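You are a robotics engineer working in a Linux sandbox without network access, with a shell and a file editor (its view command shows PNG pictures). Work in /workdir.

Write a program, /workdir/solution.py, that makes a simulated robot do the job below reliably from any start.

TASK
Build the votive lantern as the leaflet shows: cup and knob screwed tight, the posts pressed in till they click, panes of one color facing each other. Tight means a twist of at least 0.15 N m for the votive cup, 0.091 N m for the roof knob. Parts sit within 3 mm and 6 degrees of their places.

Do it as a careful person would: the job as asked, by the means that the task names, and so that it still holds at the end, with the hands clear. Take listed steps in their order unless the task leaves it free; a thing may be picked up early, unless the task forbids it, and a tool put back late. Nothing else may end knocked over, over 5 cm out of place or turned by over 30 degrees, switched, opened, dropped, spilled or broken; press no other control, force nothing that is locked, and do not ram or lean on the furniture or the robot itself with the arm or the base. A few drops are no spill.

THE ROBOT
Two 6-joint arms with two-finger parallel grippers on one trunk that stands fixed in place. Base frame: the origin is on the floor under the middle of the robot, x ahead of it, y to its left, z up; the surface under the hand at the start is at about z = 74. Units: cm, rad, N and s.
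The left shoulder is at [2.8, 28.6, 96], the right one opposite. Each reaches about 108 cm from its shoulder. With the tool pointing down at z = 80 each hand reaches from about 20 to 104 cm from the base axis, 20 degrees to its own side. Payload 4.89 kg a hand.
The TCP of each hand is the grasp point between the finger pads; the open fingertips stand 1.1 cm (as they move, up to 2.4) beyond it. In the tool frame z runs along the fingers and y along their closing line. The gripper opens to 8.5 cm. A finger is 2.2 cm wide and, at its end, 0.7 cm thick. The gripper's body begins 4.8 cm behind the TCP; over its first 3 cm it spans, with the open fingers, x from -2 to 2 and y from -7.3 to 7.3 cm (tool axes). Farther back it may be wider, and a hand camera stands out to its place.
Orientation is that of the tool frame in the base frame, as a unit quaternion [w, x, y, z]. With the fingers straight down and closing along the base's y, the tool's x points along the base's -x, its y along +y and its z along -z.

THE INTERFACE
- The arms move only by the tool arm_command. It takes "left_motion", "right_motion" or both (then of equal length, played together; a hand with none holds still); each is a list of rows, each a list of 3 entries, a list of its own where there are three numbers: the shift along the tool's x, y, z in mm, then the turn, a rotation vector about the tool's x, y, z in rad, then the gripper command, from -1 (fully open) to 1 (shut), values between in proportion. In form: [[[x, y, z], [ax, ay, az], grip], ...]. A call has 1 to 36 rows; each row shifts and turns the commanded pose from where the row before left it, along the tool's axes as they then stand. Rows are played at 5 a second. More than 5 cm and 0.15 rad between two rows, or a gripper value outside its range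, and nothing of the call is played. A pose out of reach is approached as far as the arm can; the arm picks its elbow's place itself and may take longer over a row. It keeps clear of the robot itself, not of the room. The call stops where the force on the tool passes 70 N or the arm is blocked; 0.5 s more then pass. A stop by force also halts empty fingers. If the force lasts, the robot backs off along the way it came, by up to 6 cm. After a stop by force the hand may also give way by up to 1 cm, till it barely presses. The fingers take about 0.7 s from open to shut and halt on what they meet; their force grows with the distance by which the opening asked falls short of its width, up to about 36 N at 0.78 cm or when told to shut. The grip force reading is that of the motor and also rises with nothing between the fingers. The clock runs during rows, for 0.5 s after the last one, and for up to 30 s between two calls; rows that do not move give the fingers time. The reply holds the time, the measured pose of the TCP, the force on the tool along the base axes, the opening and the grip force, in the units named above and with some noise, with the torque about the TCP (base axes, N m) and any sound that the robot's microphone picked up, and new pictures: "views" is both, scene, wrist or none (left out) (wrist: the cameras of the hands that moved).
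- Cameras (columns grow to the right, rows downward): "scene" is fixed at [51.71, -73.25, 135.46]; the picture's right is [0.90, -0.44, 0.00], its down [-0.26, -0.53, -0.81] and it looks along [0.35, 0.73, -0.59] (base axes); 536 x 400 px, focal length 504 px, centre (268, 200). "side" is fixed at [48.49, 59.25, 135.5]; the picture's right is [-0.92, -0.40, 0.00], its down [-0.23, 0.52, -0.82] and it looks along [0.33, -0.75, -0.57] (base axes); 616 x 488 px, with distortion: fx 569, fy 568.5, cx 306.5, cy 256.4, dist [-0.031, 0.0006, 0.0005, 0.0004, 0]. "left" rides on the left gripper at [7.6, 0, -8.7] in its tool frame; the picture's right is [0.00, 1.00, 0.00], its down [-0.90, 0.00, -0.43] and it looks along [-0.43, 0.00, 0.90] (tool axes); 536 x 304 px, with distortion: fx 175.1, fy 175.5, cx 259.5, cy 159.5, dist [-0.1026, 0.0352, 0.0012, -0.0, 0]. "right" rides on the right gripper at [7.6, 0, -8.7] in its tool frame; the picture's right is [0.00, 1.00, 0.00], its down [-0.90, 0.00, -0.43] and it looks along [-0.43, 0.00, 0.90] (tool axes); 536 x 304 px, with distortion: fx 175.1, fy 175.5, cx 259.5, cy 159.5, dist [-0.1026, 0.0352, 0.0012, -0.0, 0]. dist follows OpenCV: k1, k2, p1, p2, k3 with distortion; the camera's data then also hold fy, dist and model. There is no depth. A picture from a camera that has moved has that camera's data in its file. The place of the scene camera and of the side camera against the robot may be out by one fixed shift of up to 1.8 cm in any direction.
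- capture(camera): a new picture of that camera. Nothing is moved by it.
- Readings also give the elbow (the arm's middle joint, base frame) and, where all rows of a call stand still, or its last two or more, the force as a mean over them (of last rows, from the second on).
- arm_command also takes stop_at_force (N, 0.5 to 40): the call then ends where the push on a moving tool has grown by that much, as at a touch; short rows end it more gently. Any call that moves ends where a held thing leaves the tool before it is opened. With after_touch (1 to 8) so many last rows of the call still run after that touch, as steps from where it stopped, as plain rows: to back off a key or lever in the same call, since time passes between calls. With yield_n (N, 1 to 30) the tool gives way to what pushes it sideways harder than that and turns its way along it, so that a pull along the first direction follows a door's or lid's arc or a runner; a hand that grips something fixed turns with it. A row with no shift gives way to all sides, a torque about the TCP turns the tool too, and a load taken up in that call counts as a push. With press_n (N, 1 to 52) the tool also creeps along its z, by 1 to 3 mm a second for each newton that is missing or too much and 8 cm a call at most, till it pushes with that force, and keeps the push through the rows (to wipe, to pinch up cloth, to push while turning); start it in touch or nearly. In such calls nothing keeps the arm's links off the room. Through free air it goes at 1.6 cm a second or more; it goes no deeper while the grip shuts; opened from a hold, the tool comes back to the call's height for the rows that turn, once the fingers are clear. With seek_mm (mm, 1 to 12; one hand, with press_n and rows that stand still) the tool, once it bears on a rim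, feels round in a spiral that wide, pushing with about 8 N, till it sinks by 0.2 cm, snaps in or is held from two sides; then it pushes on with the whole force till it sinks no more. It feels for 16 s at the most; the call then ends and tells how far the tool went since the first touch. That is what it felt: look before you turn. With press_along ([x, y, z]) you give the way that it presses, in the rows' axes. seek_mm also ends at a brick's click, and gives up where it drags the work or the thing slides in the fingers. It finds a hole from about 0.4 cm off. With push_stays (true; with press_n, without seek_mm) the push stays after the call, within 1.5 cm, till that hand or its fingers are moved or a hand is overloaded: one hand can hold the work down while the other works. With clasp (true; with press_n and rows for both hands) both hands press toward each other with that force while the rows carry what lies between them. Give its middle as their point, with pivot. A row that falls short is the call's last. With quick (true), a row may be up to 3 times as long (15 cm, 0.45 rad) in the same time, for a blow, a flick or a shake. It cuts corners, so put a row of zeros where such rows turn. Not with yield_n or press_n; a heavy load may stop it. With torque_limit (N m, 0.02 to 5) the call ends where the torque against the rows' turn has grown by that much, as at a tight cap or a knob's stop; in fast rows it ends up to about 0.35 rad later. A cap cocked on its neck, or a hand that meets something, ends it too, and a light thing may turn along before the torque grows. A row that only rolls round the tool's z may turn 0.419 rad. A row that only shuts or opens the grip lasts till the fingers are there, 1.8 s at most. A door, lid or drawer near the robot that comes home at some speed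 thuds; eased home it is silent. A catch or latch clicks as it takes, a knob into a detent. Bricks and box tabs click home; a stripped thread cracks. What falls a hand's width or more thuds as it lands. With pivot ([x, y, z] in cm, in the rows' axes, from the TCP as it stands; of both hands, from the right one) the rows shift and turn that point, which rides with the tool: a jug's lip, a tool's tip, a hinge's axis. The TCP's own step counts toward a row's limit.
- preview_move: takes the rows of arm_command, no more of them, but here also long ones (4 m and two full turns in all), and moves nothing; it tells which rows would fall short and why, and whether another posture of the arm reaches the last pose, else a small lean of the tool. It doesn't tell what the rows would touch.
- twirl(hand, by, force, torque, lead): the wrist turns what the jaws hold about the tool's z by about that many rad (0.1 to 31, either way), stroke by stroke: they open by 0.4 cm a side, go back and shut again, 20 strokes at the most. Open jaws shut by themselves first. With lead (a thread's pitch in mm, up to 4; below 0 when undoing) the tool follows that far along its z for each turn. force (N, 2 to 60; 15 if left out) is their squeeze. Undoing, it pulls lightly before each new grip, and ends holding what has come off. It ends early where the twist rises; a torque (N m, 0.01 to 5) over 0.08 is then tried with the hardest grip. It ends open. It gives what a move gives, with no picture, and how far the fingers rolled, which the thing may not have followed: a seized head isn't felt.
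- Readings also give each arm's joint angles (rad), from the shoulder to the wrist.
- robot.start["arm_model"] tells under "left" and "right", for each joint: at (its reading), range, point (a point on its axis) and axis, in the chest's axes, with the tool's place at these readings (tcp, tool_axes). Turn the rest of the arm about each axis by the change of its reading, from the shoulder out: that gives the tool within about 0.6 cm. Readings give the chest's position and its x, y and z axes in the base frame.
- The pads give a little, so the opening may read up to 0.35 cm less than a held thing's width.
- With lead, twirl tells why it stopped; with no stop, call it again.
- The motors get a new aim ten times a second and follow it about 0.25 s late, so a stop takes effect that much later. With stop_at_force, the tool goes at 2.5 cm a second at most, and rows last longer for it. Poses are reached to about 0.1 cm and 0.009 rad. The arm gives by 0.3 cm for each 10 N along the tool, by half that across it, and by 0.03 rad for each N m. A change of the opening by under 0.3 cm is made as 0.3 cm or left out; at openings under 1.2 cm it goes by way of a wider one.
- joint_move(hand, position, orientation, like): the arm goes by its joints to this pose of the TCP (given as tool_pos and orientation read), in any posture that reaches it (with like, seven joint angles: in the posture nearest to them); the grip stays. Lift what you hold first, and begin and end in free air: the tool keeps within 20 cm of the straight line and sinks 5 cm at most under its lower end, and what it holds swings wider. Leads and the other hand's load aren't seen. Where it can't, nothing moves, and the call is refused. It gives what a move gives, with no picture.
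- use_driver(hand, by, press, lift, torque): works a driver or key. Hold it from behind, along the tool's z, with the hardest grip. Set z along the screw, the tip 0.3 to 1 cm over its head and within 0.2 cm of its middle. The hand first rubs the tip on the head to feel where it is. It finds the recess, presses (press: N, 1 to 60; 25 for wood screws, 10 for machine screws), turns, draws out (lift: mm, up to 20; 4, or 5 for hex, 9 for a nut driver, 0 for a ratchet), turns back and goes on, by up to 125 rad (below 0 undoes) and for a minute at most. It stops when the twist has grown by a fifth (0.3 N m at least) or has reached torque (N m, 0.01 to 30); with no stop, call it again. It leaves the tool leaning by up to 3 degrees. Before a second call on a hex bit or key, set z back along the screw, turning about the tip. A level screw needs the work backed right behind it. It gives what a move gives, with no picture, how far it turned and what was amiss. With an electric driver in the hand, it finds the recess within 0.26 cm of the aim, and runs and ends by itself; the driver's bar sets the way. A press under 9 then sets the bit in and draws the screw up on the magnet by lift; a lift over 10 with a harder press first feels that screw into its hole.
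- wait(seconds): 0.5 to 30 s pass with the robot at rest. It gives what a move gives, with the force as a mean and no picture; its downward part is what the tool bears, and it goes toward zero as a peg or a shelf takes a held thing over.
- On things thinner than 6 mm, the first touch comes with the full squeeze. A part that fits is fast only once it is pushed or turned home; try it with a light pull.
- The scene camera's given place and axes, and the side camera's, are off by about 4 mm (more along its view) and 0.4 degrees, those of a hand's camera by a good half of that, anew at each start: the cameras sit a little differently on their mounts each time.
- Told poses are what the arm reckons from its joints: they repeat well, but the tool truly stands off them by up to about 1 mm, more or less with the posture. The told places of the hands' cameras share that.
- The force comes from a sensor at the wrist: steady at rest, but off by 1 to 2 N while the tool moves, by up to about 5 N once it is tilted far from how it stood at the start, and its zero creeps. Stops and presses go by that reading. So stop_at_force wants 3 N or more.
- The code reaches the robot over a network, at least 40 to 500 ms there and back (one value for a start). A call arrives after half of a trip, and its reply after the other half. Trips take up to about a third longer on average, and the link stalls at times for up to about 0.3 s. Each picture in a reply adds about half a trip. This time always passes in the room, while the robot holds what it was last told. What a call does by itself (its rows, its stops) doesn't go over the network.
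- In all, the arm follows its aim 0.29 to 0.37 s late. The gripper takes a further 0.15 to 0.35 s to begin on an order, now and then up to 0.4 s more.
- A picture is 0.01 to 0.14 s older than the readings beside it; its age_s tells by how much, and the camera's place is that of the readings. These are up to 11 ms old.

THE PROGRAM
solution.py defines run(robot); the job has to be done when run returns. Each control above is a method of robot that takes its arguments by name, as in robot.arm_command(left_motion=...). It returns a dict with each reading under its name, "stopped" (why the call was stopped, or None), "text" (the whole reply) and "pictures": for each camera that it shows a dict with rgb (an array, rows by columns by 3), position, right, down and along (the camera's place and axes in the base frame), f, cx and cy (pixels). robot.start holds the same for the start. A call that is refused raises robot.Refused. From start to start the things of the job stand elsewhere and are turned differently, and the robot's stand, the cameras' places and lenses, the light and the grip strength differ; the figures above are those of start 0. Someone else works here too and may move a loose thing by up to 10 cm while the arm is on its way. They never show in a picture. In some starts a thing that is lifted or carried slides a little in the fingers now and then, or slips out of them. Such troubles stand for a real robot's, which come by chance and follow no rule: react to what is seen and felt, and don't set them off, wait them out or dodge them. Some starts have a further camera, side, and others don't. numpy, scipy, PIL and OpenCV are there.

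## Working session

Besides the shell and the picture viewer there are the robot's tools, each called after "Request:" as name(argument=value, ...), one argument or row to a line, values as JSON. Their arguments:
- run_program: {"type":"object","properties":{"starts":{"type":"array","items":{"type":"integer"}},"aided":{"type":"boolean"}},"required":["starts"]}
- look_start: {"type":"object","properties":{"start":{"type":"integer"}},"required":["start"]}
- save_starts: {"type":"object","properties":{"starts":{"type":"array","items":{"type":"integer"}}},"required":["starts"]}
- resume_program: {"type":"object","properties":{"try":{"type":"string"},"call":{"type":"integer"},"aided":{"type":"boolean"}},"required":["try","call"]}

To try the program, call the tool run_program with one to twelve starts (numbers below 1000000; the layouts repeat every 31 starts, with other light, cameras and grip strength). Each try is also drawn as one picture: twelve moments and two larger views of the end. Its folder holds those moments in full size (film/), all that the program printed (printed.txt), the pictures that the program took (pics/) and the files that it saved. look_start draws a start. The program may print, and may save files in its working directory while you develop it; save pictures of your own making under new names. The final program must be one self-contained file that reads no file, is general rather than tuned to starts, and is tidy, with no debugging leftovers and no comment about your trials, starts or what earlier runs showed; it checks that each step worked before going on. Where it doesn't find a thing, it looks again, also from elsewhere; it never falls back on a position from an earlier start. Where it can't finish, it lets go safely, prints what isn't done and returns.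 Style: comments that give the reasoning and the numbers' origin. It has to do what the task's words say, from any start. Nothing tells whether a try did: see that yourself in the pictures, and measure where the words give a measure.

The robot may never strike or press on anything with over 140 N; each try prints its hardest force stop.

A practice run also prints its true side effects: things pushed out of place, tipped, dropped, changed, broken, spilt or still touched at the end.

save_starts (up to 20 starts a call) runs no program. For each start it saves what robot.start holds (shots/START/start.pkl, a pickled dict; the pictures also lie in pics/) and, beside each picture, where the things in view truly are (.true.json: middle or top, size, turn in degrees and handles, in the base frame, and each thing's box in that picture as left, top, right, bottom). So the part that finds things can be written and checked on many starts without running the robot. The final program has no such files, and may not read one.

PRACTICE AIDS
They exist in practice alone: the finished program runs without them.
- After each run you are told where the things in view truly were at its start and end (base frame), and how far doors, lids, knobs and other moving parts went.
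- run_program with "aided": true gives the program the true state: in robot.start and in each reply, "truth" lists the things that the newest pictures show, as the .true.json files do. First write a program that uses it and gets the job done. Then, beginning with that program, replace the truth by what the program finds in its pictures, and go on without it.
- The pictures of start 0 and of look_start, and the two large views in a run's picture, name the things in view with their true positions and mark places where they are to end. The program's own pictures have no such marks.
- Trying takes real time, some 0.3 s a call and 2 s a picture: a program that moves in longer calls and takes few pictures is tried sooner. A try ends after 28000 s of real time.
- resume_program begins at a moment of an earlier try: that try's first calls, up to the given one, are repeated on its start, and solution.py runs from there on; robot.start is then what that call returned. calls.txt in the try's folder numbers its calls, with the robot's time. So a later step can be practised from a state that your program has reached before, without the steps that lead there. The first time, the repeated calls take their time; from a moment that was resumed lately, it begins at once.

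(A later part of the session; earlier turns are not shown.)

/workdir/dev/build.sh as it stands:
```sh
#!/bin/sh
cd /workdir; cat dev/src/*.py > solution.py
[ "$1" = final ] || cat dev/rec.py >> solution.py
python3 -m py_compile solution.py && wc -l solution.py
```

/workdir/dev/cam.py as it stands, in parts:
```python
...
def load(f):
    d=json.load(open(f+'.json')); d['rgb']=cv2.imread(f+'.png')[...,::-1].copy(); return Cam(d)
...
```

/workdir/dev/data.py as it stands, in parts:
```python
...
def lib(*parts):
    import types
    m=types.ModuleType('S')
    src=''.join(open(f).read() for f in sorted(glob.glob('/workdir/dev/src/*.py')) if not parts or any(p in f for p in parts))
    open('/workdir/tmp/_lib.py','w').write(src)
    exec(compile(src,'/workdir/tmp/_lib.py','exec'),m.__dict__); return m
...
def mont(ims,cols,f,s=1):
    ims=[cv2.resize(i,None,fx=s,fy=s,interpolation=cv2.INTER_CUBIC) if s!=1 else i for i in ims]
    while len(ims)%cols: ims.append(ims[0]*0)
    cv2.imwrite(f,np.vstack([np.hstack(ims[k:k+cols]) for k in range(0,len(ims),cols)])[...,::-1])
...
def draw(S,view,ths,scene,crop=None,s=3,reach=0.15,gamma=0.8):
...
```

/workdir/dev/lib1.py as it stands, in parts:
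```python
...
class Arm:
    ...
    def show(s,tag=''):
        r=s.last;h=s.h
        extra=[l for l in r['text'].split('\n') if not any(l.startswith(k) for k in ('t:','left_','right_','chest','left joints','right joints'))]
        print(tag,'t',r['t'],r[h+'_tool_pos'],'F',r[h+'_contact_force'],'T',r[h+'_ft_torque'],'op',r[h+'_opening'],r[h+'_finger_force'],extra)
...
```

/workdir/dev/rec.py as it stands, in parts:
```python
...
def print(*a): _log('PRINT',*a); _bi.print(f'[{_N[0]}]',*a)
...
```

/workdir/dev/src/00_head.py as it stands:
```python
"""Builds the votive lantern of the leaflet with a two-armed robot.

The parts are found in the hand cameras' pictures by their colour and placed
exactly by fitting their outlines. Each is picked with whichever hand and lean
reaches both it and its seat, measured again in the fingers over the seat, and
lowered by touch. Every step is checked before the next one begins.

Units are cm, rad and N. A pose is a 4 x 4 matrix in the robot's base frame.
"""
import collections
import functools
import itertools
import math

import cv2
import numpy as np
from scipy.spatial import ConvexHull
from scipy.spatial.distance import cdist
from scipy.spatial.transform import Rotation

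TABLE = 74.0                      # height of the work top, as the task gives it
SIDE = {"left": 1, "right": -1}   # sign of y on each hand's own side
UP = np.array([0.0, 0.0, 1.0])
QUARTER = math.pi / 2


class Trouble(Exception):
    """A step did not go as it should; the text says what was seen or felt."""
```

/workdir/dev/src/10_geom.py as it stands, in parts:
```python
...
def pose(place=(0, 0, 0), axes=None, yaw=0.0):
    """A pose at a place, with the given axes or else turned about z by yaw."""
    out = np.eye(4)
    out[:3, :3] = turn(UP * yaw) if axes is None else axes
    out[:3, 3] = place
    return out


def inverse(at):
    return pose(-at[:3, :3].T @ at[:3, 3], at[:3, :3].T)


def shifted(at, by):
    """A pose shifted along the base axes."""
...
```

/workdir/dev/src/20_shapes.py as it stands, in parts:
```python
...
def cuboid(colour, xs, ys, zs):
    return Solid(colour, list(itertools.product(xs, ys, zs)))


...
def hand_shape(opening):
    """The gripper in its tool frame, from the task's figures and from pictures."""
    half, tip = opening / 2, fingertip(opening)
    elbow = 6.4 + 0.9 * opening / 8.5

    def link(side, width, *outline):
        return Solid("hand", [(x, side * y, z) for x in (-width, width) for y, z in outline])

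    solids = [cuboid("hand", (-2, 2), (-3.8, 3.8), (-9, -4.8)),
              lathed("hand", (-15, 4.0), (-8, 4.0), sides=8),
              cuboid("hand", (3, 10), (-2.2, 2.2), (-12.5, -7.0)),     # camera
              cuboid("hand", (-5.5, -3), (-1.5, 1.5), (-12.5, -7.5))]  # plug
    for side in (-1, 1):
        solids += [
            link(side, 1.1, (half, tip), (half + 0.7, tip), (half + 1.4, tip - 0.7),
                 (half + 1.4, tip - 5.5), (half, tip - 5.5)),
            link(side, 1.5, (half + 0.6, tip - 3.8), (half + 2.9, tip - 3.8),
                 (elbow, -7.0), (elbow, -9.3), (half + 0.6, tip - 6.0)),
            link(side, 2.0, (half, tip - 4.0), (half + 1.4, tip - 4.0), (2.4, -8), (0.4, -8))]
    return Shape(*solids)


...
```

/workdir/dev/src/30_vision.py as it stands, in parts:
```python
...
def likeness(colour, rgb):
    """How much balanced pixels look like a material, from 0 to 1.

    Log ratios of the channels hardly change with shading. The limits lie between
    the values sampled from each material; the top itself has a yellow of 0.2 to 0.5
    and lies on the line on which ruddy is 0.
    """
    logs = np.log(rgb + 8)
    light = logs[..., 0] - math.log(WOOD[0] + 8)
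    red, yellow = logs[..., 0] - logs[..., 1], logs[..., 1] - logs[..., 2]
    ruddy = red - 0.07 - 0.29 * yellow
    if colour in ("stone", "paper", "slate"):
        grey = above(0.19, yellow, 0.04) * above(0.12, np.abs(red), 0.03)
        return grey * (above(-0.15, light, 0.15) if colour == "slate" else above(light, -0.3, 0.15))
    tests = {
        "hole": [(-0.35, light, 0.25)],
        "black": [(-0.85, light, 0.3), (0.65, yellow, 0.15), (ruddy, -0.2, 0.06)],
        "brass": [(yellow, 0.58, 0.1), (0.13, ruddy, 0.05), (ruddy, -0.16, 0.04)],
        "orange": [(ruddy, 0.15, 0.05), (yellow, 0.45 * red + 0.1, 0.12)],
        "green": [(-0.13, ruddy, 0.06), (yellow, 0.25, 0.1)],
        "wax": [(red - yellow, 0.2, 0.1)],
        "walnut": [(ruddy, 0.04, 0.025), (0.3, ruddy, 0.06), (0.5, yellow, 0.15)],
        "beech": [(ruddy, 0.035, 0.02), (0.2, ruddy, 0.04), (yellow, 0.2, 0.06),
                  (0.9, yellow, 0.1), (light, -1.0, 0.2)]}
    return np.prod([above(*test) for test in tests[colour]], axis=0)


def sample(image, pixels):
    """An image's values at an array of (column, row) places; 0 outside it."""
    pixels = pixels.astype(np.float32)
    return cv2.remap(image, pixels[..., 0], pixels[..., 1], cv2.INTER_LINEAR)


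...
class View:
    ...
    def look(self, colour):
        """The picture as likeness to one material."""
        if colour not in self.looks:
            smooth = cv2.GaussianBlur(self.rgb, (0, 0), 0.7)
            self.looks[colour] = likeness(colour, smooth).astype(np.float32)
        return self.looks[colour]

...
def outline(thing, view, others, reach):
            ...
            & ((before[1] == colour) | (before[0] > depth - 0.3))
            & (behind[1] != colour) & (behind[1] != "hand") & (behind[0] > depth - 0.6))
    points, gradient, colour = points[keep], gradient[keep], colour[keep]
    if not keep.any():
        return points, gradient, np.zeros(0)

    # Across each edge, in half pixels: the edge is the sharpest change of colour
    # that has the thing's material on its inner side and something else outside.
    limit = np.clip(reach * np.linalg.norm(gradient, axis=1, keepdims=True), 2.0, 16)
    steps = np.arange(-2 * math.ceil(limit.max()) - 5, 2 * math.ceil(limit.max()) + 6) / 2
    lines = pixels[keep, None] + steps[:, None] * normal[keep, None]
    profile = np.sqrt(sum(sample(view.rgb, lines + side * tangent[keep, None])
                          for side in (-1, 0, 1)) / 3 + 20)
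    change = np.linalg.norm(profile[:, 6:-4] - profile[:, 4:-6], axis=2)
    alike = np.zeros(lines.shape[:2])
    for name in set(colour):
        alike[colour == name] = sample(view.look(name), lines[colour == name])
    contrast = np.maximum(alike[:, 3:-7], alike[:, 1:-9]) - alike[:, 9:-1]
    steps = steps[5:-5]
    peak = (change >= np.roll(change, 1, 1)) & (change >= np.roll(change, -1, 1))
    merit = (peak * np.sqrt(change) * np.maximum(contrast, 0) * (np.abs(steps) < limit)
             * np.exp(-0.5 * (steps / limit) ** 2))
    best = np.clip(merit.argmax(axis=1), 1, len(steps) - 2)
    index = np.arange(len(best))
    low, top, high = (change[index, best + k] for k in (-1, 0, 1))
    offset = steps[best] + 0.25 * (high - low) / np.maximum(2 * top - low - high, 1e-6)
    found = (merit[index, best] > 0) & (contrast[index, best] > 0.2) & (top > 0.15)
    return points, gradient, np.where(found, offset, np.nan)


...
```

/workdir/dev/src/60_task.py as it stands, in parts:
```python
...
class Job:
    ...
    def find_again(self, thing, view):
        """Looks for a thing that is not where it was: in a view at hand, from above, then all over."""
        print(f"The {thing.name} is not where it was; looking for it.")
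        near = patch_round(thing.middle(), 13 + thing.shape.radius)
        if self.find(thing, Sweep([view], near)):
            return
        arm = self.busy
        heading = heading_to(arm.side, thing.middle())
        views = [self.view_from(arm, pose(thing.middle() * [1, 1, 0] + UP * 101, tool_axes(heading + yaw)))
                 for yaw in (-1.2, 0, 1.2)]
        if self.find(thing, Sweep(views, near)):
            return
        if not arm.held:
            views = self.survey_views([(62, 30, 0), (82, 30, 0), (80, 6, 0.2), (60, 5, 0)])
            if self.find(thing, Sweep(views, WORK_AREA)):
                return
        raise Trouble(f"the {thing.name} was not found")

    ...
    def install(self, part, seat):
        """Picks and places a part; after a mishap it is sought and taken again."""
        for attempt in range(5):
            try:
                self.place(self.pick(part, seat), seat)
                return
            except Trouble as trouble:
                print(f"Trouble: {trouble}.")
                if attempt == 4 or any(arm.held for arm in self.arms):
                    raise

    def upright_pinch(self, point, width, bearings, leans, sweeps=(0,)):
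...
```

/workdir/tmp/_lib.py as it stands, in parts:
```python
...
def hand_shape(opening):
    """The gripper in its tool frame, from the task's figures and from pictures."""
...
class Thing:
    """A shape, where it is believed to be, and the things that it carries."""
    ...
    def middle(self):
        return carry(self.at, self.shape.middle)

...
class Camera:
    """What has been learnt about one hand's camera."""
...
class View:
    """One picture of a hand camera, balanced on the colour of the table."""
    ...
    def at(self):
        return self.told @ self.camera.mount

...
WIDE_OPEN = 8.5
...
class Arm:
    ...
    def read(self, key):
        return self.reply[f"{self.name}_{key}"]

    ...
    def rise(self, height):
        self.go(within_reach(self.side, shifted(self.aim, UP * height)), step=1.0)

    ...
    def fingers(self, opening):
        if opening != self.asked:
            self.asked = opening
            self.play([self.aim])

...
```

```bash
cd /workdir; cat runs/011_start1/trace.txt | cut -c1-250; echo; tail -n +9 runs/011_start3/trace.txt | cut -c1-250 | head -24; tail -5 runs/011_start1/calls.txt | cut -c1-300
```

```text
[ 18    40]   find base True [78.17 -3.73 76.  ] 
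[ 18    40]   find pane rack True [ 90.01 -26.11  75.1 ] 
[ 18    40]   find post holder True [85.81 21.7  75.2 ] 
[ 18    40]   find roof True [ 94.46 -10.91  76.85] 
[ 18    40]   find frame True [94.17  3.97 74.6 ] 
[ 18    40]   find candle True [57.96 -3.28 76.02] 
[ 18    40]   find cup True [67.19 28.17 75.7 ] 
[ 18    40]   find knob True [ 71.44 -15.9   75.02] err [-0.06  0.    0.02] yaw 0.0 tilt 0.0/0
[ 24    58] CAL right q 0.96/834 [ 0.18  0.07 -0.51] [0.13 0.13 0.03] err [ 0.09  0.15 -0.  ] yaw -0.1 tilt 0.0/0
[ 31    80] CAL left q 0.96/814 [-0.06  0.18 -0.08] [-0.02 -0.06 -0.02] err [ 0.02 -0.02  0.  ] yaw -0.3 tilt 0.0/0
[ 31    80] GRASP cup left [67.19 28.17 75.7 ] w 4.5 lean 0.00 spare 30.1 roll 0.3 cpu 0.1
[ 33    86]   refit cup q 0.87/60 moved [ 0.14 -0.04] err [-0.08 -0.07 -0.  ] yaw 0.0 tilt 0.0/0
[ 33    86]   refit cup q 0.88/60 moved [0. 0.] err [-0.07 -0.07 -0.  ] yaw 0.0 tilt 0.0/0
[ 39    99]     arm_c l [73.89, 8.74, 82.04] F [0.2, 0.9, 0.0] T [-0.14, 0.02, -0.01] op 0.84 ['stopped in row 9 (left hand): the held thing left the tool; the commanded pose is now the measured one']
[ 39    99] PRINT Trouble: the left hand was stopped: stopped in row 9 (left hand): the held thing left the tool; the commanded pose is now the measured one.
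[ 39    99] PRINT Not done: the left hand was stopped: stopped in row 9 (left hand): the held thing left the tool; the commanded pose is now the measured one.
[ 39    99] cpu 6.301541008

[ 24    59] CAL right q 0.96/794 [ 0.   -0.07 -0.23] [0.06 0.   0.  ] err [ 0.17  0.03 -0.  ] yaw -0.1 tilt 0.0/0
[ 31    81] CAL left q 0.96/834 [-0.03  0.2  -0.19] [-0.02 -0.02 -0.01] err [-0.02  0.06 -0.  ] yaw -0.6 tilt 0.2/0
[ 31    81] GRASP cup left [61.52  7.5  75.7 ] w 4.5 lean 0.00 spare 27.5 roll 0.2 cpu 0.2
[ 33    86]   refit cup q 0.93/60 moved [-0.21  0.31] err [-0.09  0.1  -0.  ] yaw 0.0 tilt 0.0/0
[ 33    86]   refit cup q 0.95/60 moved [-0.  0.] err [-0.09  0.11 -0.  ] yaw 0.0 tilt 0.0/0
[ 40   101]   held cup q 0.35/31 shift [-0.41 -0.    0.01] rot [ 0.    0.46 -0.  ] err [ 0.19 -0.1  -0.08] yaw 0.0 tilt 0.6/0
[ 40   101]   refit base q 0.94/170 moved [0.03 0.02] err [ 0.    0.08 -0.  ] yaw -0.5 tilt 1.5/0
[ 42   103]   held cup q 0.59/34 shift [-0.08 -0.01  0.07] rot [0.   0.45 0.  ] err [ 0.39 -0.14 -0.16] yaw 0.0 tilt 0.6/0
[ 42   103]   refit base q 0.44/90 moved [-0.02 -0.19] err [-0.02 -0.11 -0.06] yaw -1.3 tilt 13.8/0
[ 44   106]   held cup q 0.44/34 shift [-0.06 -0.01  0.07] rot [ 0.    0.33 -0.  ] err [ 0.42 -0.21 -0.2 ] yaw 0.0 tilt 0.3/1
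[ 44   106]   refit base q 0.00/17 moved [ 0. -0.] err [-0.11 -3.81 -1.98] yaw -1.3 tilt 89.5/0
[ 44   106] PRINT The base is not where it was; looking for it.
[ 44   106] PRINT CRASH ^^^^^^^^^^^^^^^
  File "solution.py", line 1359, in g
    r=f(s,*a,**k)
  File "solution.py", line 928, in find
    for score, at in sweep.guesses(thing, stances or upright(thing.shape)):
                     ~~~~~~~~~~~~~^^^^^^^^^^^^^^^^^^^^^^^^^^^^^^^^^^^^^^^^
  File "solution.py", line 448, in guesses
    scores = np.array([self.match(thing, stance) for stance in stances])
                       ~~~~~~~~~~^^^^^^^^^^^^^^^
  File "solution.py", line 427, in match
    cells = np.arange(-count, count + 1) * self.CELL
            ~~~~~~~~~^^^^^^^^^^^^^^^^^^^
35 88.2 s arm_command
36 92.5 s arm_command
37 94.7 s arm_command
38 96.3 s arm_command
39 98.8 s arm_command
```

```bash
cd /workdir; ls runs/011_start1/film; python3 - <<'E'
import cv2
im=cv2.imread('runs/011_start1/film.png'); print(im.shape)
h=im.shape[0]; cv2.imwrite('tmp/a.png',im[int(h*.58):])
E
```

```text
00_0s.png
01_6s.png
02_18s.png
03_23s.png
04_30s.png
05_47s.png
06_53s.png
07_70s.png
08_76s.png
09_84s.png
10_99s.png
11_99s.png
(1000, 1280, 3)
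```

View /workdir/tmp/a.png

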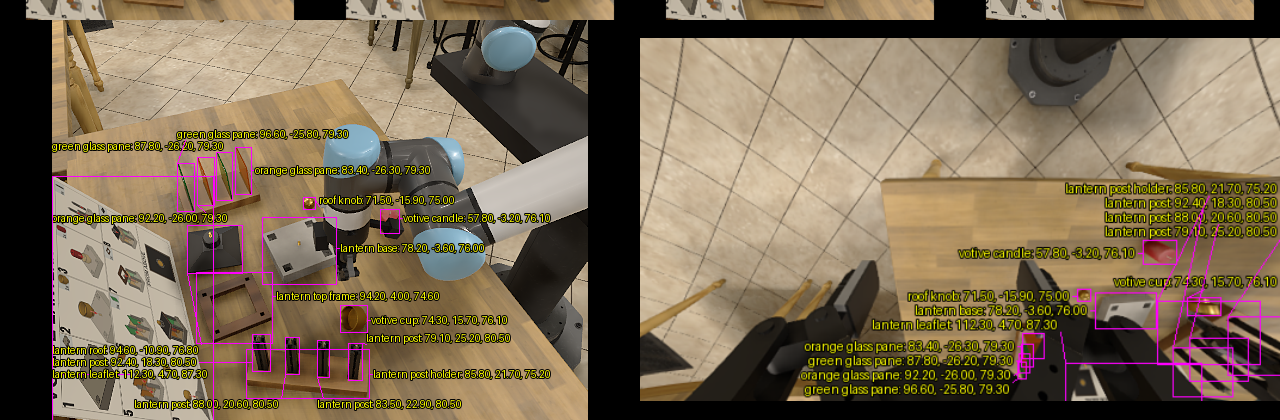

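```bash
cd /workdir; python3 - <<'E'
s=open('dev/src/10_geom.py').read()
s=s.replace('''def inverse(at):
    return pose(-at[:3, :3].T @ at[:3, 3], at[:3, :3].T)


''','')
open('dev/src/10_geom.py','w').write(s)
s=open('dev/src/00_head.py').read()
s=s.replace("import numpy as np\n","import numpy as np\nfrom numpy.linalg import inv as inverse\n")
open('dev/src/00_head.py','w').write(s)
E
cat >> dev/data.py <<'E'
def looks(S,run):
    E=pickle.load(open(f'/workdir/runs/{run}/looks.pkl','rb')); return {e['n']:e for e in E}
def shapes(S): return {'base':S.BASE,'candle':S.CANDLE,'orange pane':S.ORANGE_PANE,'green pane':S.GREEN_PANE,'frame':S.FRAME,'roof':S.ROOF,'cup':S.CUP,'post':S.POST,'knob':S.KNOB,'post holder':S.POST_HOLDER,'pane rack':S.PANE_RACK,'leaflet':S.LEAFLET}
def replay(S,e):
    p=dict(e['picture']); p['rgb']=cv2.imdecode(p['rgb'],1); c=S.Camera(); c.mount=e['mount']
    T=[S.Thing(n,shapes(S)[n],at) for n,at in e['things']]
    v=S.View(p,c,S.Thing('hand',S.hand_shape(e['opening']),e['tool']),T); return v,T
def heldof(e,T):
    return min([t for t in T if t.name==e['held']],key=lambda t:np.linalg.norm(t.middle()-e['tool'][:3,3]))
E
cat > tmp/show.py <<'E'
import sys; sys.path.insert(0,'dev'); from data import *
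S=lib()
# show.py cols scale crop run:n ...
cols,s=int(sys.argv[1]),int(sys.argv[2]); crop=tuple(map(int,sys.argv[3].split(','))); ims=[]; C={}
for a in sys.argv[4:]:
    r,ns=a.split(':')
    if r not in C: C[r]=looks(S,r)
    for n in ns.split(','):
        v,T=replay(S,C[r][int(n)]); im=draw(S,v,T,T,crop,s,reach=0.3); cv2.putText(im,r[:3]+r[9:]+':'+n,(3,14),0,.5,(255,255,0),1); ims.append(im)
mont(ims,cols,'tmp/a.png')
E
python3 tmp/show.py 3 4 195,130,325,260 011_start3:40,42,44
```

```text
(no output)
```

View /workdir/tmp/a.png

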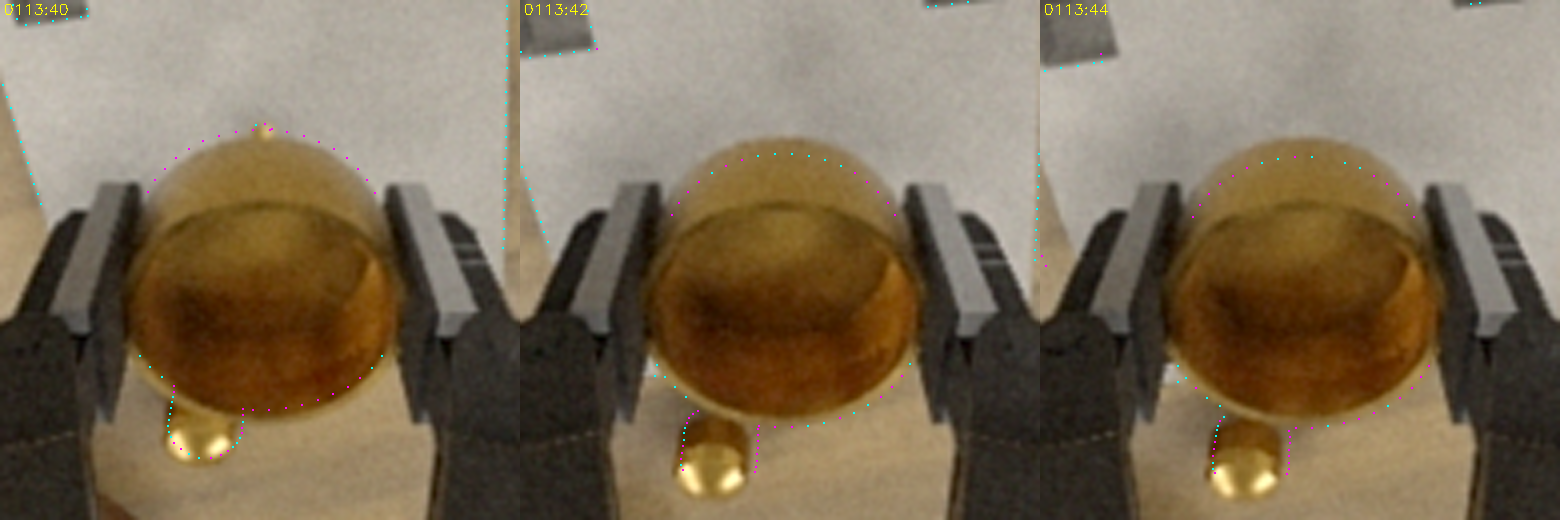

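```bash
cd /workdir; python3 - <<'E'
s=open('dev/src/30_vision.py').read()
a=s.index("    limit = np.clip(reach"); b=s.index("    best = np.clip(merit")
s=s[:a]+'''    limit = np.clip(reach * np.linalg.norm(gradient, axis=1, keepdims=True), 2.0, 16)
    steps = np.arange(-2 * math.ceil(limit.max()) - 12, 2 * math.ceil(limit.max()) + 6) / 2
    lines = pixels[keep, None] + steps[:, None] * normal[keep, None]
    profile = np.sqrt(sum(sample(view.rgb, lines + side * tangent[keep, None])
                          for side in (-1, 0, 1)) / 3 + 20)
    change = np.linalg.norm(np.roll(profile, 1, 1) - np.roll(profile, -1, 1), axis=2)
    alike = np.zeros(lines.shape[:2])
    for name in set(colour):
        alike[colour == name] = sample(view.look(name), lines[colour == name])
    # Glossy parts mirror their surroundings near the outline, so colour farther in counts too.
    inner = np.max([np.roll(alike, k, 1) * (1 - 0.05 * k) for k in (2, 4, 7, 10)], axis=0)
    contrast = inner - np.roll(alike, -4, 1)
    peak = (change >= np.roll(change, 1, 1)) & (change >= np.roll(change, -1, 1))
    merit = (peak * change * np.maximum(contrast, 0) * (np.abs(steps) < limit)
             * np.exp(-0.5 * (steps / limit) ** 2))
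'''+s[b:]
s=s.replace("(contrast[index, best] > 0.2) & (top > 0.15)","(contrast[index, best] > 0.15) & (top > 0.2)")
s=s.replace('"brass": [(yellow, 0.58, 0.1)','"brass": [(yellow, 0.55, 0.12)')
open('dev/src/30_vision.py','w').write(s)
s=open('dev/src/20_shapes.py').read()
s=s.replace('cuboid("hand", (-2, 2), (-3.8, 3.8), (-9, -4.8))','cuboid("hand", (-2, 2), (-3.8, 3.8), (-9, -5.4))')
open('dev/src/20_shapes.py','w').write(s)
s=open('dev/src/60_task.py').read()
s=s.replace('''                if attempt == 4 or any(arm.held for arm in self.arms):
                    raise
''','''                arm = self.busy
                if arm.held and "left the tool" in str(trouble):
                    arm.held = None
                    arm.rise(5)
                    arm.fingers(WIDE_OPEN)
                    self.find_again(part, arm.look(self.known))
                if attempt == 4 or arm.held:
                    raise
''')
open('dev/src/60_task.py','w').write(s)
E
dev/build.sh
```

```text
1392 solution.py
```

Request:
run_program(
  starts=[3,4],
  aided=true,
)

```text
start 3: the program ran to its end; ended at 776 s after 306 calls; force stops 0; side effects: none; picture: runs/012_start3/film.png
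truly, at the start (base frame, cm): lantern base middle [61.3, -9.5, 76.0], turned -13.0 degrees; votive candle middle [87.7, -30.3, 76.1], turned 19.0 degrees; orange glass pane middle [64.6, -30.3, 79.3], turned -72.0 degrees; green glass pane middle [68.7, -28.9, 79.3], turned -72.0 degrees; orange glass pane middle [72.9, -27.6, 79.3], turned -72.0 degrees; green glass pane middle [77.1, -26.3, 79.3], turned -72.0 degrees; lantern top frame middle [90.0, 5.3, 74.6], turned -83.0 degrees; lantern roof middle [93.6, -10.0, 76.8], turned -75.0 degrees; votive cup middle [61.4, 7.7, 75.7], turned 132.0 degrees; lantern post middle [77.8, 22.2, 80.5], turned -22.0 degrees; lantern post middle [82.4, 20.4, 80.5], turned -22.0 degrees; lantern post middle [87.1, 18.5, 80.5], turned -22.0 degrees; lantern post middle [91.7, 16.7, 80.5], turned -22.0 degrees; roof knob middle [72.2, -16.0, 75.0], turned 165.0 degrees; glass pane holder middle [70.8, -28.3, 75.1], turned -72.0 degrees; lantern post holder middle [84.7, 19.5, 75.2], turned -22.0 degrees
truly, at the end (base frame, cm): lantern base middle [61.3, -9.4, 76.0], turned -23.0 degrees; votive candle middle [61.3, -9.5, 80.8], turned 19.0 degrees; orange glass pane middle [57.3, -7.8, 81.7], turned -113.0 degrees; green glass pane middle [59.7, -13.4, 81.7], turned -22.0 degrees; orange glass pane middle [65.3, -11.1, 81.7], turned -113.0 degrees; green glass pane middle [62.9, -5.4, 81.7], turned -23.0 degrees; lantern top frame middle [61.2, -9.4, 87.3], turned -23.0 degrees; lantern roof middle [61.2, -9.4, 90.1], turned -113.0 degrees; votive cup middle [61.3, -9.4, 78.7], turned 140.0 degrees; lantern post middle [66.9, -7.1, 81.8], turned -23.0 degrees; lantern post middle [63.6, -15.1, 81.8], turned -23.0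 degrees; lantern post middle [59.0, -3.8, 81.8], turned -23.0 degrees; lantern post middle [55.7, -11.8, 81.8], turned -23.0 degrees; roof knob middle [72.2, -16.0, 75.0], turned 165.0 degrees; glass pane holder middle [70.9, -28.2, 75.1], turned -72.0 degrees; lantern post holder middle [84.7, 19.5, 75.2], turned -22.0 degrees
[70] The candle stopped 1.47 cm over its seat; trying again.
[77] The candle stopped 1.51 cm over its seat; trying again.
[238] The green pane stopped 5.51 cm over its seat; trying again.
[288] The roof is not where it was; looking for it.
[306] Trouble: no clear way to the next pose.
[306] Trouble: no clear way to the next pose.
[306] Trouble: no clear way to the next pose.
[306] Trouble: no clear way to the next pose.
[306] Trouble: no clear way to the next pose.
[306] Not done: no clear way to the next pose.

start 4: the program ran to its end; ended at 627 s after 241 calls; force stops 0; side effects: ln pane is still touched; picture: runs/012_start4/film.png
truly, at the start (base frame, cm): lantern base middle [76.2, 5.4, 76.0], turned -80.0 degrees; votive candle middle [59.9, 8.1, 76.1], turned 138.0 degrees; orange glass pane middle [80.2, -18.7, 79.3], turned -109.0 degrees; green glass pane middle [84.4, -20.1, 79.3], turned -109.0 degrees; orange glass pane middle [88.5, -21.6, 79.3], turned -109.0 degrees; green glass pane middle [92.7, -23.0, 79.3], turned -109.0 degrees; lantern top frame middle [93.0, 13.5, 74.6], turned -100.0 degrees; lantern roof middle [92.3, -5.1, 76.8], turned 8.0 degrees; votive cup middle [63.8, -5.1, 75.7], turned 97.0 degrees; lantern post middle [68.7, 25.6, 80.5], turned 10.0 degrees; lantern post middle [73.6, 26.5, 80.5], turned 10.0 degrees; lantern post middle [78.6, 27.3, 80.5], turned 10.0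 degrees; lantern post middle [83.5, 28.2, 80.5], turned 10.0 degrees; roof knob middle [98.5, 34.0, 75.0], turned 28.0 degrees; lantern post holder middle [76.1, 26.9, 75.2], turned 10.0 degrees
truly, at the end (base frame, cm): lantern base middle [76.2, 5.4, 76.0], turned -84.0 degrees; votive candle middle [76.3, 5.4, 80.8], turned 145.0 degrees; orange glass pane middle [76.0, 9.5, 92.7], turned -174.0 degrees; green glass pane middle [84.4, -20.1, 79.3], turned -109.0 degrees; orange glass pane middle [88.5, -21.6, 79.3], turned -109.0 degrees; green glass pane middle [92.7, -23.0, 79.3], turned -109.0 degrees; lantern top frame middle [93.0, 13.5, 74.6], turned -100.0 degrees; lantern roof middle [92.3, -5.1, 76.8], turned 8.0 degrees; votive cup middle [76.2, 5.4, 78.7], turned 113.0 degrees; lantern post middle [80.9, 1.6, 81.8], turned 6.0 degrees; lantern post middle [80.0, 10.1, 81.8], turned 6.0 degrees; lantern post middle [72.4, 0.7, 81.8], turned 6.0 degrees; lantern post middle [71.5, 9.2, 81.8], turned 6.0 degrees; roof knob middle [98.5, 34.0, 75.0], turned 28.0 degrees; lantern post holder middle [76.1, 26.9, 75.2], turned 10.0 degrees; glass pane holder middle [86.4, -20.9, 75.1], turned -109.0 degrees
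[33] The cup is not where it was; looking for it.
[71] The candle stopped 1.55 cm over its seat; trying again.
[78] The candle stopped 1.54 cm over its seat; trying again.
[205] The orange pane stopped 9.77 cm over its seat; trying again.
[212] The orange pane stopped 9.77 cm over its seat; trying again.
[219] The orange pane stopped 3.57 cm over its seat; trying again.
[226] The orange pane stopped 10.19 cm over its seat; trying again.
[233] The orange pane stopped 6.89 cm over its seat; trying again.
[240] The orange pane stopped 7.50 cm over its seat; trying again.
[241] Trouble: the orange pane does not go into its place.
[241] Not done: the orange pane does not go into its place.
```

```bash
cd /workdir; tail -n +9 runs/012_start3/trace.txt | grep -v "refit base" | cut -c1-215 | sed 's/arm_c //' | head -120
```

```text
[ 24    60] CAL right q 0.99/794 [ 0.01 -0.07 -0.24] [ 0.04 -0.01 -0.  ] err [ 0.18  0.03 -0.  ] yaw -0.1 tilt 0.0/0
[ 31    82] CAL left q 0.98/834 [-0.04  0.2  -0.19] [-0.02 -0.01 -0.  ] err [-0.03  0.06 -0.  ] yaw -0.6 tilt 0.0/0
[ 31    82] GRASP cup left [61.59  7.5  75.7 ] w 4.5 lean 0.00 spare 27.4 roll 0.2 cpu 0.2
[ 33    86]   refit cup q 0.93/60 moved [-0.26  0.28] err [-0.07  0.08 -0.  ] yaw 0.0 tilt 0.0/0
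[ 33    86]   refit cup q 0.92/60 moved [-0.    0.01] err [-0.07  0.09 -0.  ] yaw 0.0 tilt 0.0/0
[ 40   101]   held cup q 0.58/31 shift [-0.04 -0.01 -0.02] rot [-0.  -0.1 -0. ] err [-0.05  0.03 -0.05] yaw 0.0 tilt 0.1/0
[ 42   104]   held cup q 0.67/33 shift [-0.01 -0.    0.03] rot [-0.   -0.05  0.  ] err [-0.03 -0.01 -0.02] yaw 0.0 tilt 0.2/0
[ 44   107]     l [61.23, -9.38, 80.46] F [-0.5, 0.0, 1.1] T [0.0, -0.05, 0.0] op 4.55 ['touch']
[ 49   115]   TRUTH new place votive cup [61.3, -9.4, 79.0] 141.0 0
[ 53   179]     twirl l [61.29, -9.39, 80.27] F [0.4, -0.1, -0.1] T [0.01, 0.05, 0.01] op 6.76 ['fingers rolled: 14.992', 'strokes: 6']
[ 54   216]     twirl l [61.26, -9.41, 80.2] F [-0.1, -0.1, 0.1] T [-0.01, -0.02, 0.01] op 6.76 ['fingers rolled: 3.648', 'strokes: 4', 'stopped: the twist at the wrist rose to the torque asked for']
[ 56   220] GRASP candle right [ 88.13 -30.31  76.02] w 3.8 lean 0.00 spare 9.5 roll -0.0 cpu 4.2
[ 59   239]   refit candle q 0.91/76 moved [-0.22  0.01] err [ 0.2  -0.   -0.08] yaw 0.0 tilt 0.0/0
[ 59   239]   refit candle q 0.91/76 moved [-0.  0.] err [ 0.2  -0.   -0.08] yaw 0.0 tilt 0.0/0
[ 66   256]   held candle q 0.82/51 shift [ 0.02 -0.02 -0.13] rot [-0.    0.69  0.  ] err [ 0.15  0.04 -0.02] yaw 0.0 tilt 0.8/0
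[ 68   258]   held candle q 0.88/51 shift [-0.01 -0.01 -0.05] rot [-0.    0.24  0.  ] err [ 0.13 -0.03 -0.01] yaw 0.0 tilt 0.4/1
[ 70   262]     r [61.44, -9.39, 84.33] F [-1.0, 0.0, -0.2] T [0.05, -0.06, 0.01] op 3.8 ['touch']
[ 70   262] PRINT The candle stopped 1.47 cm over its seat; trying again.
[ 73   266]   held candle q 0.90/51 shift [ 0.01 -0.01 -0.01] rot [ 0.    0.11 -0.  ] err [0.15 0.02 0.07] yaw 0.0 tilt 0.3/1
[ 75   268]   held candle q 0.86/51 shift [-0.01 -0.   -0.01] rot [-0.    0.03 -0.  ] err [0.16 0.01 0.09] yaw 0.0 tilt 0.3/1
[ 77   271]     r [61.4, -9.4, 84.36] F [-0.6, -0.2, -0.8] T [0.05, -0.02, 0.01] op 3.8 ['touch']
[ 77   271] PRINT The candle stopped 1.51 cm over its seat; trying again.
[ 80   275]   held candle q 0.92/51 shift [0.05 0.02 0.01] rot [-0.    0.02 -0.  ] err [0.08 0.02 0.02] yaw 0.0 tilt 0.2/1
[ 82   278]   held candle q 0.90/51 shift [ 0.    0.   -0.02] rot [-0.    0.08 -0.  ] err [0.13 0.03 0.1 ] yaw 0.0 tilt 0.2/1
[ 84   282]     r [61.41, -9.44, 83.05] F [0.0, -0.1, 1.0] T [0.05, -0.04, 0.01] op 3.8 ['touch']
[ 86   286] GRASP post left [77.97 22.07 80.55] w 1.6 lean 0.00 spare 17.1 roll 0.3 cpu 0.0
[ 89   296]   TRUTH new place votive candle [61.3, -9.5, 80.8] 19.0 0
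[ 89   296]   refit post holder q 0.90/370 moved [-0.29  0.17] err [-0.06 -0.06  0.  ] yaw -0.1 tilt 0.0/0
[ 89   296]   refit post q 0.97/70 moved [-0.02  0.  ] err [-0.13  0.06  0.05] yaw -0.1 tilt 0.0/0
[ 96   314]   held post q 0.84/57 shift [-0.06  0.02 -0.03] rot [-0.08  0.21  0.01] err [-0.05 -0.01  0.09] yaw 0.3 tilt 0.3/0
[ 98   316]   held post q 0.86/57 shift [ 0.   -0.01  0.02] rot [-0.04 -0.2  -0.  ] err [-0.06  0.    0.15] yaw 0.3 tilt 0.4/1
[100   320]     l [66.75, -7.05, 85.54] F [-0.1, 0.0, 1.1] T [0.02, -0.03, 0.0] op 1.61 ['touch']
[101   322]     l [66.77, -7.05, 85.53] F [-0.8, 0.2, 5.9] T [0.06, -0.02, 0.0] op 1.61 []
[102   323]     l [66.79, -7.06, 85.52] F [-1.6, 1.5, 11.8] T [0.05, 0.09, 0.0] op 1.61 []
[103   324]     l [66.77, -7.05, 85.42] F [-1.5, 1.9, 15.7] T [0.13, 0.01, -0.01] op 1.61 ['heard: snap']
[106   330] GRASP post left [82.32 20.38 80.55] w 1.6 lean 0.00 spare 12.4 roll 0.3 cpu 0.0
[109   336]   TRUTH new place lantern post [66.9, -7.1, 81.8] -23.0 0
[109   336]   refit post holder q 0.86/349 moved [0.03 0.02] err [-0.03 -0.05  0.  ] yaw -0.1 tilt 0.0/0
[109   336]   refit post q 0.97/70 moved [-0.03  0.  ] err [-0.07 -0.    0.05] yaw -0.1 tilt 0.0/0
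[116   357]   held post q 0.86/57 shift [-0.    0.02 -0.04] rot [-0.05  0.5   0.01] err [-0.03 -0.04  0.05] yaw -0.7 tilt 0.6/0
[118   360]   held post q 0.89/57 shift [ 0.03 -0.02 -0.03] rot [-0.02  0.31 -0.01] err [0.   0.   0.11] yaw -0.7 tilt 0.3/1
[120   364]     l [63.43, -15.0, 85.42] F [0.4, 0.2, 0.4] T [-0.06, 0.03, 0.0] op 1.61 ['touch']
[121   365]     l [63.44, -15.01, 85.41] F [-0.6, 0.5, 5.1] T [0.05, 0.07, 0.01] op 1.61 []
[122   366]     l [63.45, -15.03, 85.41] F [-1.7, 1.5, 11.3] T [0.11, 0.19, 0.02] op 1.61 []
[123   367]     l [63.47, -15.05, 85.42] F [-2.3, 2.0, 16.8] T [0.15, 0.25, 0.03] op 1.61 []
[124   369]     l [63.55, -15.11, 85.38] F [-2.5, 2.7, 21.8] T [0.12, 0.19, 0.03] op 1.61 []
[130   380]     l [63.6, -15.08, 89.29] F [-0.4, 0.2, 0.3] T [-0.03, -0.06, -0.01] op 0.83 ['touch']
[131   382]     l [63.58, -15.07, 89.28] F [-0.4, 0.5, 4.9] T [0.0, -0.06, -0.02] op 0.83 []
[132   383]     l [63.62, -15.09, 89.27] F [-0.5, 0.6, 10.3] T [0.07, -0.04, -0.01] op 0.83 []
[133   384]     l [63.58, -15.08, 89.26] F [-0.6, 0.9, 15.8] T [0.1, -0.06, -0.01] op 0.83 []
[134   386]     l [63.67, -15.12, 89.24] F [-0.8, 1.5, 21.1] T [0.11, 0.06, -0.01] op 0.83 []
[135   387]     l [63.63, -15.06, 89.14] F [-1.4, 1.6, 25.2] T [0.14, 0.05, -0.01] op 0.83 ['heard: snap']
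[137   390] GRASP post left [86.99 18.51 80.55] w 1.6 lean 0.00 spare 7.4 roll 0.3 cpu 0.0
[140   398]   TRUTH new place lantern post [63.6, -15.1, 81.8] -23.0 0
[140   398]   refit post holder q 0.90/299 moved [-0.02  0.06] err [-0.05  0.02  0.  ] yaw -0.1 tilt 0.0/0
[140   398]   refit post q 0.97/70 moved [-0.02 -0.  ] err [-0.15  0.07  0.05] yaw -0.1 tilt 0.0/0
[147   415]   held post q 0.98/46 shift [-0.05  0.01 -0.07] rot [-0.02  0.9   0.  ] err [0.03 0.01 0.2 ] yaw -0.5 tilt 0.9/0
[149   418]   held post q 0.98/46 shift [ 0.04  0.   -0.01] rot [-0.01  0.39 -0.  ] err [-0.02 -0.03  0.12] yaw 0.2 tilt 0.5/1
[151   422]     l [58.8, -3.74, 85.5] F [-0.7, 0.3, 0.6] T [0.0, 0.02, 0.0] op 1.61 ['touch']
[152   423]     l [58.8, -3.75, 85.49] F [-1.5, 0.8, 6.1] T [0.06, 0.07, 0.01] op 1.61 []
[153   424]     l [58.81, -3.76, 85.48] F [-2.7, 1.7, 12.7] T [0.09, 0.12, 0.02] op 1.61 []
[154   426]     l [58.84, -3.78, 85.47] F [-3.0, 2.0, 18.7] T [0.14, 0.19, 0.03] op 1.61 []
[155   427]     l [58.78, -3.76, 85.38] F [-3.1, 3.6, 22.5] T [0.08, 0.11, 0.01] op 1.61 ['heard: snap']
[158   433] GRASP post left [91.6  16.7  80.55] w 1.6 lean 0.15 spare 6.4 roll 0.3 cpu 0.0
[161   440]   TRUTH new place lantern post [59.0, -3.8, 81.8] -23.0 0
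[161   440]   refit post holder q 0.92/192 moved [-0.03  0.06] err [-0.08  0.08  0.  ] yaw -0.2 tilt 0.0/0
[161   440]   refit post q 0.92/78 moved [-0.05  0.02] err [-0.18  0.07  0.05] yaw -0.2 tilt 0.0/0
[168   461]   held post q 0.98/50 shift [ 0.08  0.01 -0.07] rot [-0.04  1.19  0.01] err [ 0.07 -0.03  0.13] yaw -0.1 tilt 1.0/0
[170   463]   held post q 1.00/50 shift [-0.01  0.   -0.02] rot [-0.03  0.21  0.01] err [ 0.03 -0.01  0.13] yaw -0.1 tilt 0.3/1
[172   467]     l [55.24, -11.55, 85.62] F [-0.4, 0.8, 0.8] T [-0.15, 0.01, -0.03] op 1.61 ['touch']
[173   468]     l [55.24, -11.56, 85.6] F [-1.0, 1.1, 5.6] T [-0.07, 0.06, -0.02] op 1.61 []
[174   470]     l [55.24, -11.58, 85.59] F [-2.0, 2.3, 11.8] T [-0.02, 0.16, 0.0] op 1.61 []
[175   471]     l [55.25, -11.6, 85.58] F [-2.9, 3.0, 17.7] T [0.08, 0.2, 0.02] op 1.61 []
[176   472]     l [55.29, -11.59, 85.58] F [-2.9, 2.3, 23.0] T [-0.06, 0.19, 0.0] op 1.61 []
[182   484]     l [55.6, -11.78, 89.29] F [-0.2, 0.3, 1.0] T [-0.02, -0.01, 0.0] op 0.83 ['touch']
[183   485]     l [55.57, -11.72, 89.27] F [-0.3, 0.2, 5.7] T [0.02, -0.05, -0.01] op 0.83 []
[184   487]     l [55.62, -11.77, 89.27] F [-0.5, 0.7, 11.4] T [0.08, -0.01, -0.01] op 0.83 []
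[185   488]     l [55.61, -11.78, 89.25] F [-0.7, 1.1, 17.4] T [0.13, -0.01, 0.0] op 0.83 []
[186   489]     l [55.68, -11.79, 89.23] F [-0.7, 1.7, 22.8] T [0.16, 0.06, 0.0] op 0.83 []
[187   490]     l [55.67, -11.77, 89.14] F [-3.1, 3.5, 27.8] T [0.18, 0.01, -0.01] op 0.83 ['heard: snap']
[189   494] GRASP orange pane right [ 64.97 -30.34  79.35] w 0.3 lean 0.00 spare 31.6 roll -1.9 cpu 0.1
[193   507]   TRUTH new place lantern post [55.7, -11.8, 81.8] -23.0 0
[193   507]   refit pane rack q 0.89/438 moved [-0.28  0.04] err [ 0.17  0.02 -0.  ] yaw -0.1 tilt 0.0/0
[193   507]   refit orange pane q 0.73/81 moved [-0.   -0.02] err [ 0.09 -0.03  0.05] yaw 0.4 tilt 0.0/0
[200   523]   held orange pane q 0.67/76 shift [-0.02 -0.06  0.01] rot [-0.   -0.32 -0.13] err [ 0.03 -0.11  0.08] yaw 0.1 tilt 0.7/0
[202   526]   held orange pane q 0.62/76 shift [-0.06 -0.02  0.02] rot [ 0.01 -0.18 -0.03] err [ 0.09 -0.05  0.11] yaw 0.7 tilt 0.5/0
[205   537]     r [57.39, -7.78, 86.55] F [-0.4, 0.2, 1.6] T [0.04, -0.11, 0.02] op 0.29 ['touch']
[207   541] GRASP orange pane right [ 73.07 -27.61  79.35] w 0.3 lean 0.00 spare 23.1 roll -1.9 cpu 0.1
[210   548]   TRUTH new place orange glass pane [57.3, -7.8, 81.7] -113.0 0
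[210   548]   refit pane rack q 0.82/422 moved [ 0.05 -0.04] err [ 0.12 -0.02 -0.  ] yaw 0.0 tilt 0.0/0
[210   548]   refit orange pane q 0.53/107 moved [-0.   -0.01] err [ 0.11 -0.05  0.05] yaw -0.0 tilt 0.0/0
[217   564]   held orange pane q 0.59/76 shift [ 0.04 -0.03  0.03] rot [-0.01 -0.06 -0.07] err [ 0.03 -0.15 -0.01] yaw 0.6 tilt 0.2/0
[219   566]   held orange pane q 0.69/74 shift [-0.13 -0.03 -0.01] rot [ 0.01 -0.22 -0.07] err [ 0.11 -0.03  0.11] yaw 0.7 tilt 0.3/0
[222   578]     r [65.31, -11.16, 86.46] F [-0.2, -0.1, 0.7] T [0.04, 0.06, 0.03] op 0.29 ['touch']
[224   582] GRASP green pane right [ 68.93 -29.    79.35] w 0.3 lean 0.00 spare 27.5 roll 1.2 cpu 0.1
[227   590]   TRUTH new place orange glass pane [65.3, -11.1, 81.7] -113.0 0
[227   590]   refit pane rack q 0.78/329 moved [ 0.02 -0.01] err [ 0.14 -0.03 -0.  ] yaw -0.1 tilt 0.0/0
[227   590]   refit green pane q 0.52/107 moved [0.02 0.01] err [ 0.17 -0.09  0.05] yaw -0.1 tilt 0.0/0
[234   607]   held green pane q 0.75/76 shift [ 0.12 -0.01  0.01] rot [ 0.03  0.15 -0.02] err [ 0.11  0.   -0.02] yaw -0.2 tilt 0.1/0
[236   610]   held green pane q 0.68/76 shift [-0.04  0.01  0.01] rot [ 0.04 -0.13  0.03] err [ 0.06 -0.02 -0.07] yaw 0.4 tilt 0.1/0
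[238   616]     r [59.86, -13.4, 91.93] F [-2.0, 0.2, -1.3] T [0.05, -0.02, 0.0] op 0.29 ['touch']
[238   616] PRINT The green pane stopped 5.51 cm over its seat; trying again.
[241   620]   held green pane q 0.70/76 shift [0.01 0.   0.01] rot [ 0.    0.07 -0.  ] err [ 0.12  0.02 -0.04] yaw 0.4 tilt 0.1/0
[243   623]   held green pane q 0.66/76 shift [-0.06 -0.    0.01] rot [ 0.01 -0.14 -0.01] err [ 0.16  0.01 -0.07] yaw 0.4 tilt 0.1/0
[246   634]     r [59.86, -13.43, 86.37] F [-0.8, 0.1, 1.3] T [0.01, -0.11, 0.01] op 0.29 ['touch']
[248   638] GRASP green pane right [ 77.33 -26.3   79.35] w 0.3 lean 0.00 spare 18.7 roll 1.3 cpu 0.1
[251   644]   TRUTH new place green glass pane [59.7, -13.4, 81.7] -22.0 0
[251   644]   refit pane rack q 0.77/300 moved [0.03 0.02] err [ 0.18 -0.1  -0.  ] yaw -0.2 tilt 0.0/0
[251   644]   refit green pane q 0.53/107 moved [0.01 0.01] err [ 0.17 -0.07  0.05] yaw -0.2 tilt 0.0/0
[258   661]   held green pane q 0.78/76 shift [0.04 0.02 0.03] rot [ 0.03 -0.1   0.05] err [0.05 0.08 0.05] yaw -0.0 tilt 0.2/0
[260   664]   held green pane q 0.74/76 shift [-0.08 -0.02  0.01] rot [ 0.04 -0.15 -0.04] err [0.1  0.06 0.1 ] yaw -0.4 tilt 0.4/0
[263   675]     r [63.05, -5.46, 86.53] F [-0.2, 0.1, 1.0] T [-0.05, -0.08, 0.01] op 0.29 ['touch']
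[265   678] GRASP frame left [90.28  5.22 74.6 ] w 2.1 lean 0.00 spare 4.5 roll 1.2 cpu 0.2
[269   693]   TRUTH new place green glass pane [62.9, -5.4, 81.7] -23.0 0
[269   693]   refit frame q 0.89/298 moved [-0.27  0.04] err [ 0.01 -0.04  0.  ] yaw 0.0 tilt 0.0/0
[269   693]   refit frame q 0.88/298 moved [-0.  0.] err [ 0.   -0.04  0.  ] yaw 0.0 tilt 0.0/0
[276   710]   held frame q 0.89/240 shift [ 0.   -0.01 -0.1 ] rot [-0.09 -0.06  0.19] err [-0.03 -0.04  0.09] yaw -0.7 tilt 0.2/0
[278   713]   held frame q 0.83/240 shift [-0.02  0.01  0.  ] rot [-0.12  0.3   0.03] err [0.02 0.03 0.02] yaw -0.7 tilt 0.2/0
[280   716]   held frame q 0.87/240 shift [ 0.02 -0.   -0.01] rot [-0.08 -0.02  0.01] err [-0.06  0.    0.06] yaw -0.2 tilt 0.3/0
[282   720]     l [59.48, -13.58, 89.27] F [0.3, 0.2, 0.5] T [0.1, 0.03, -0.03] op 2.08 ['touch']
```

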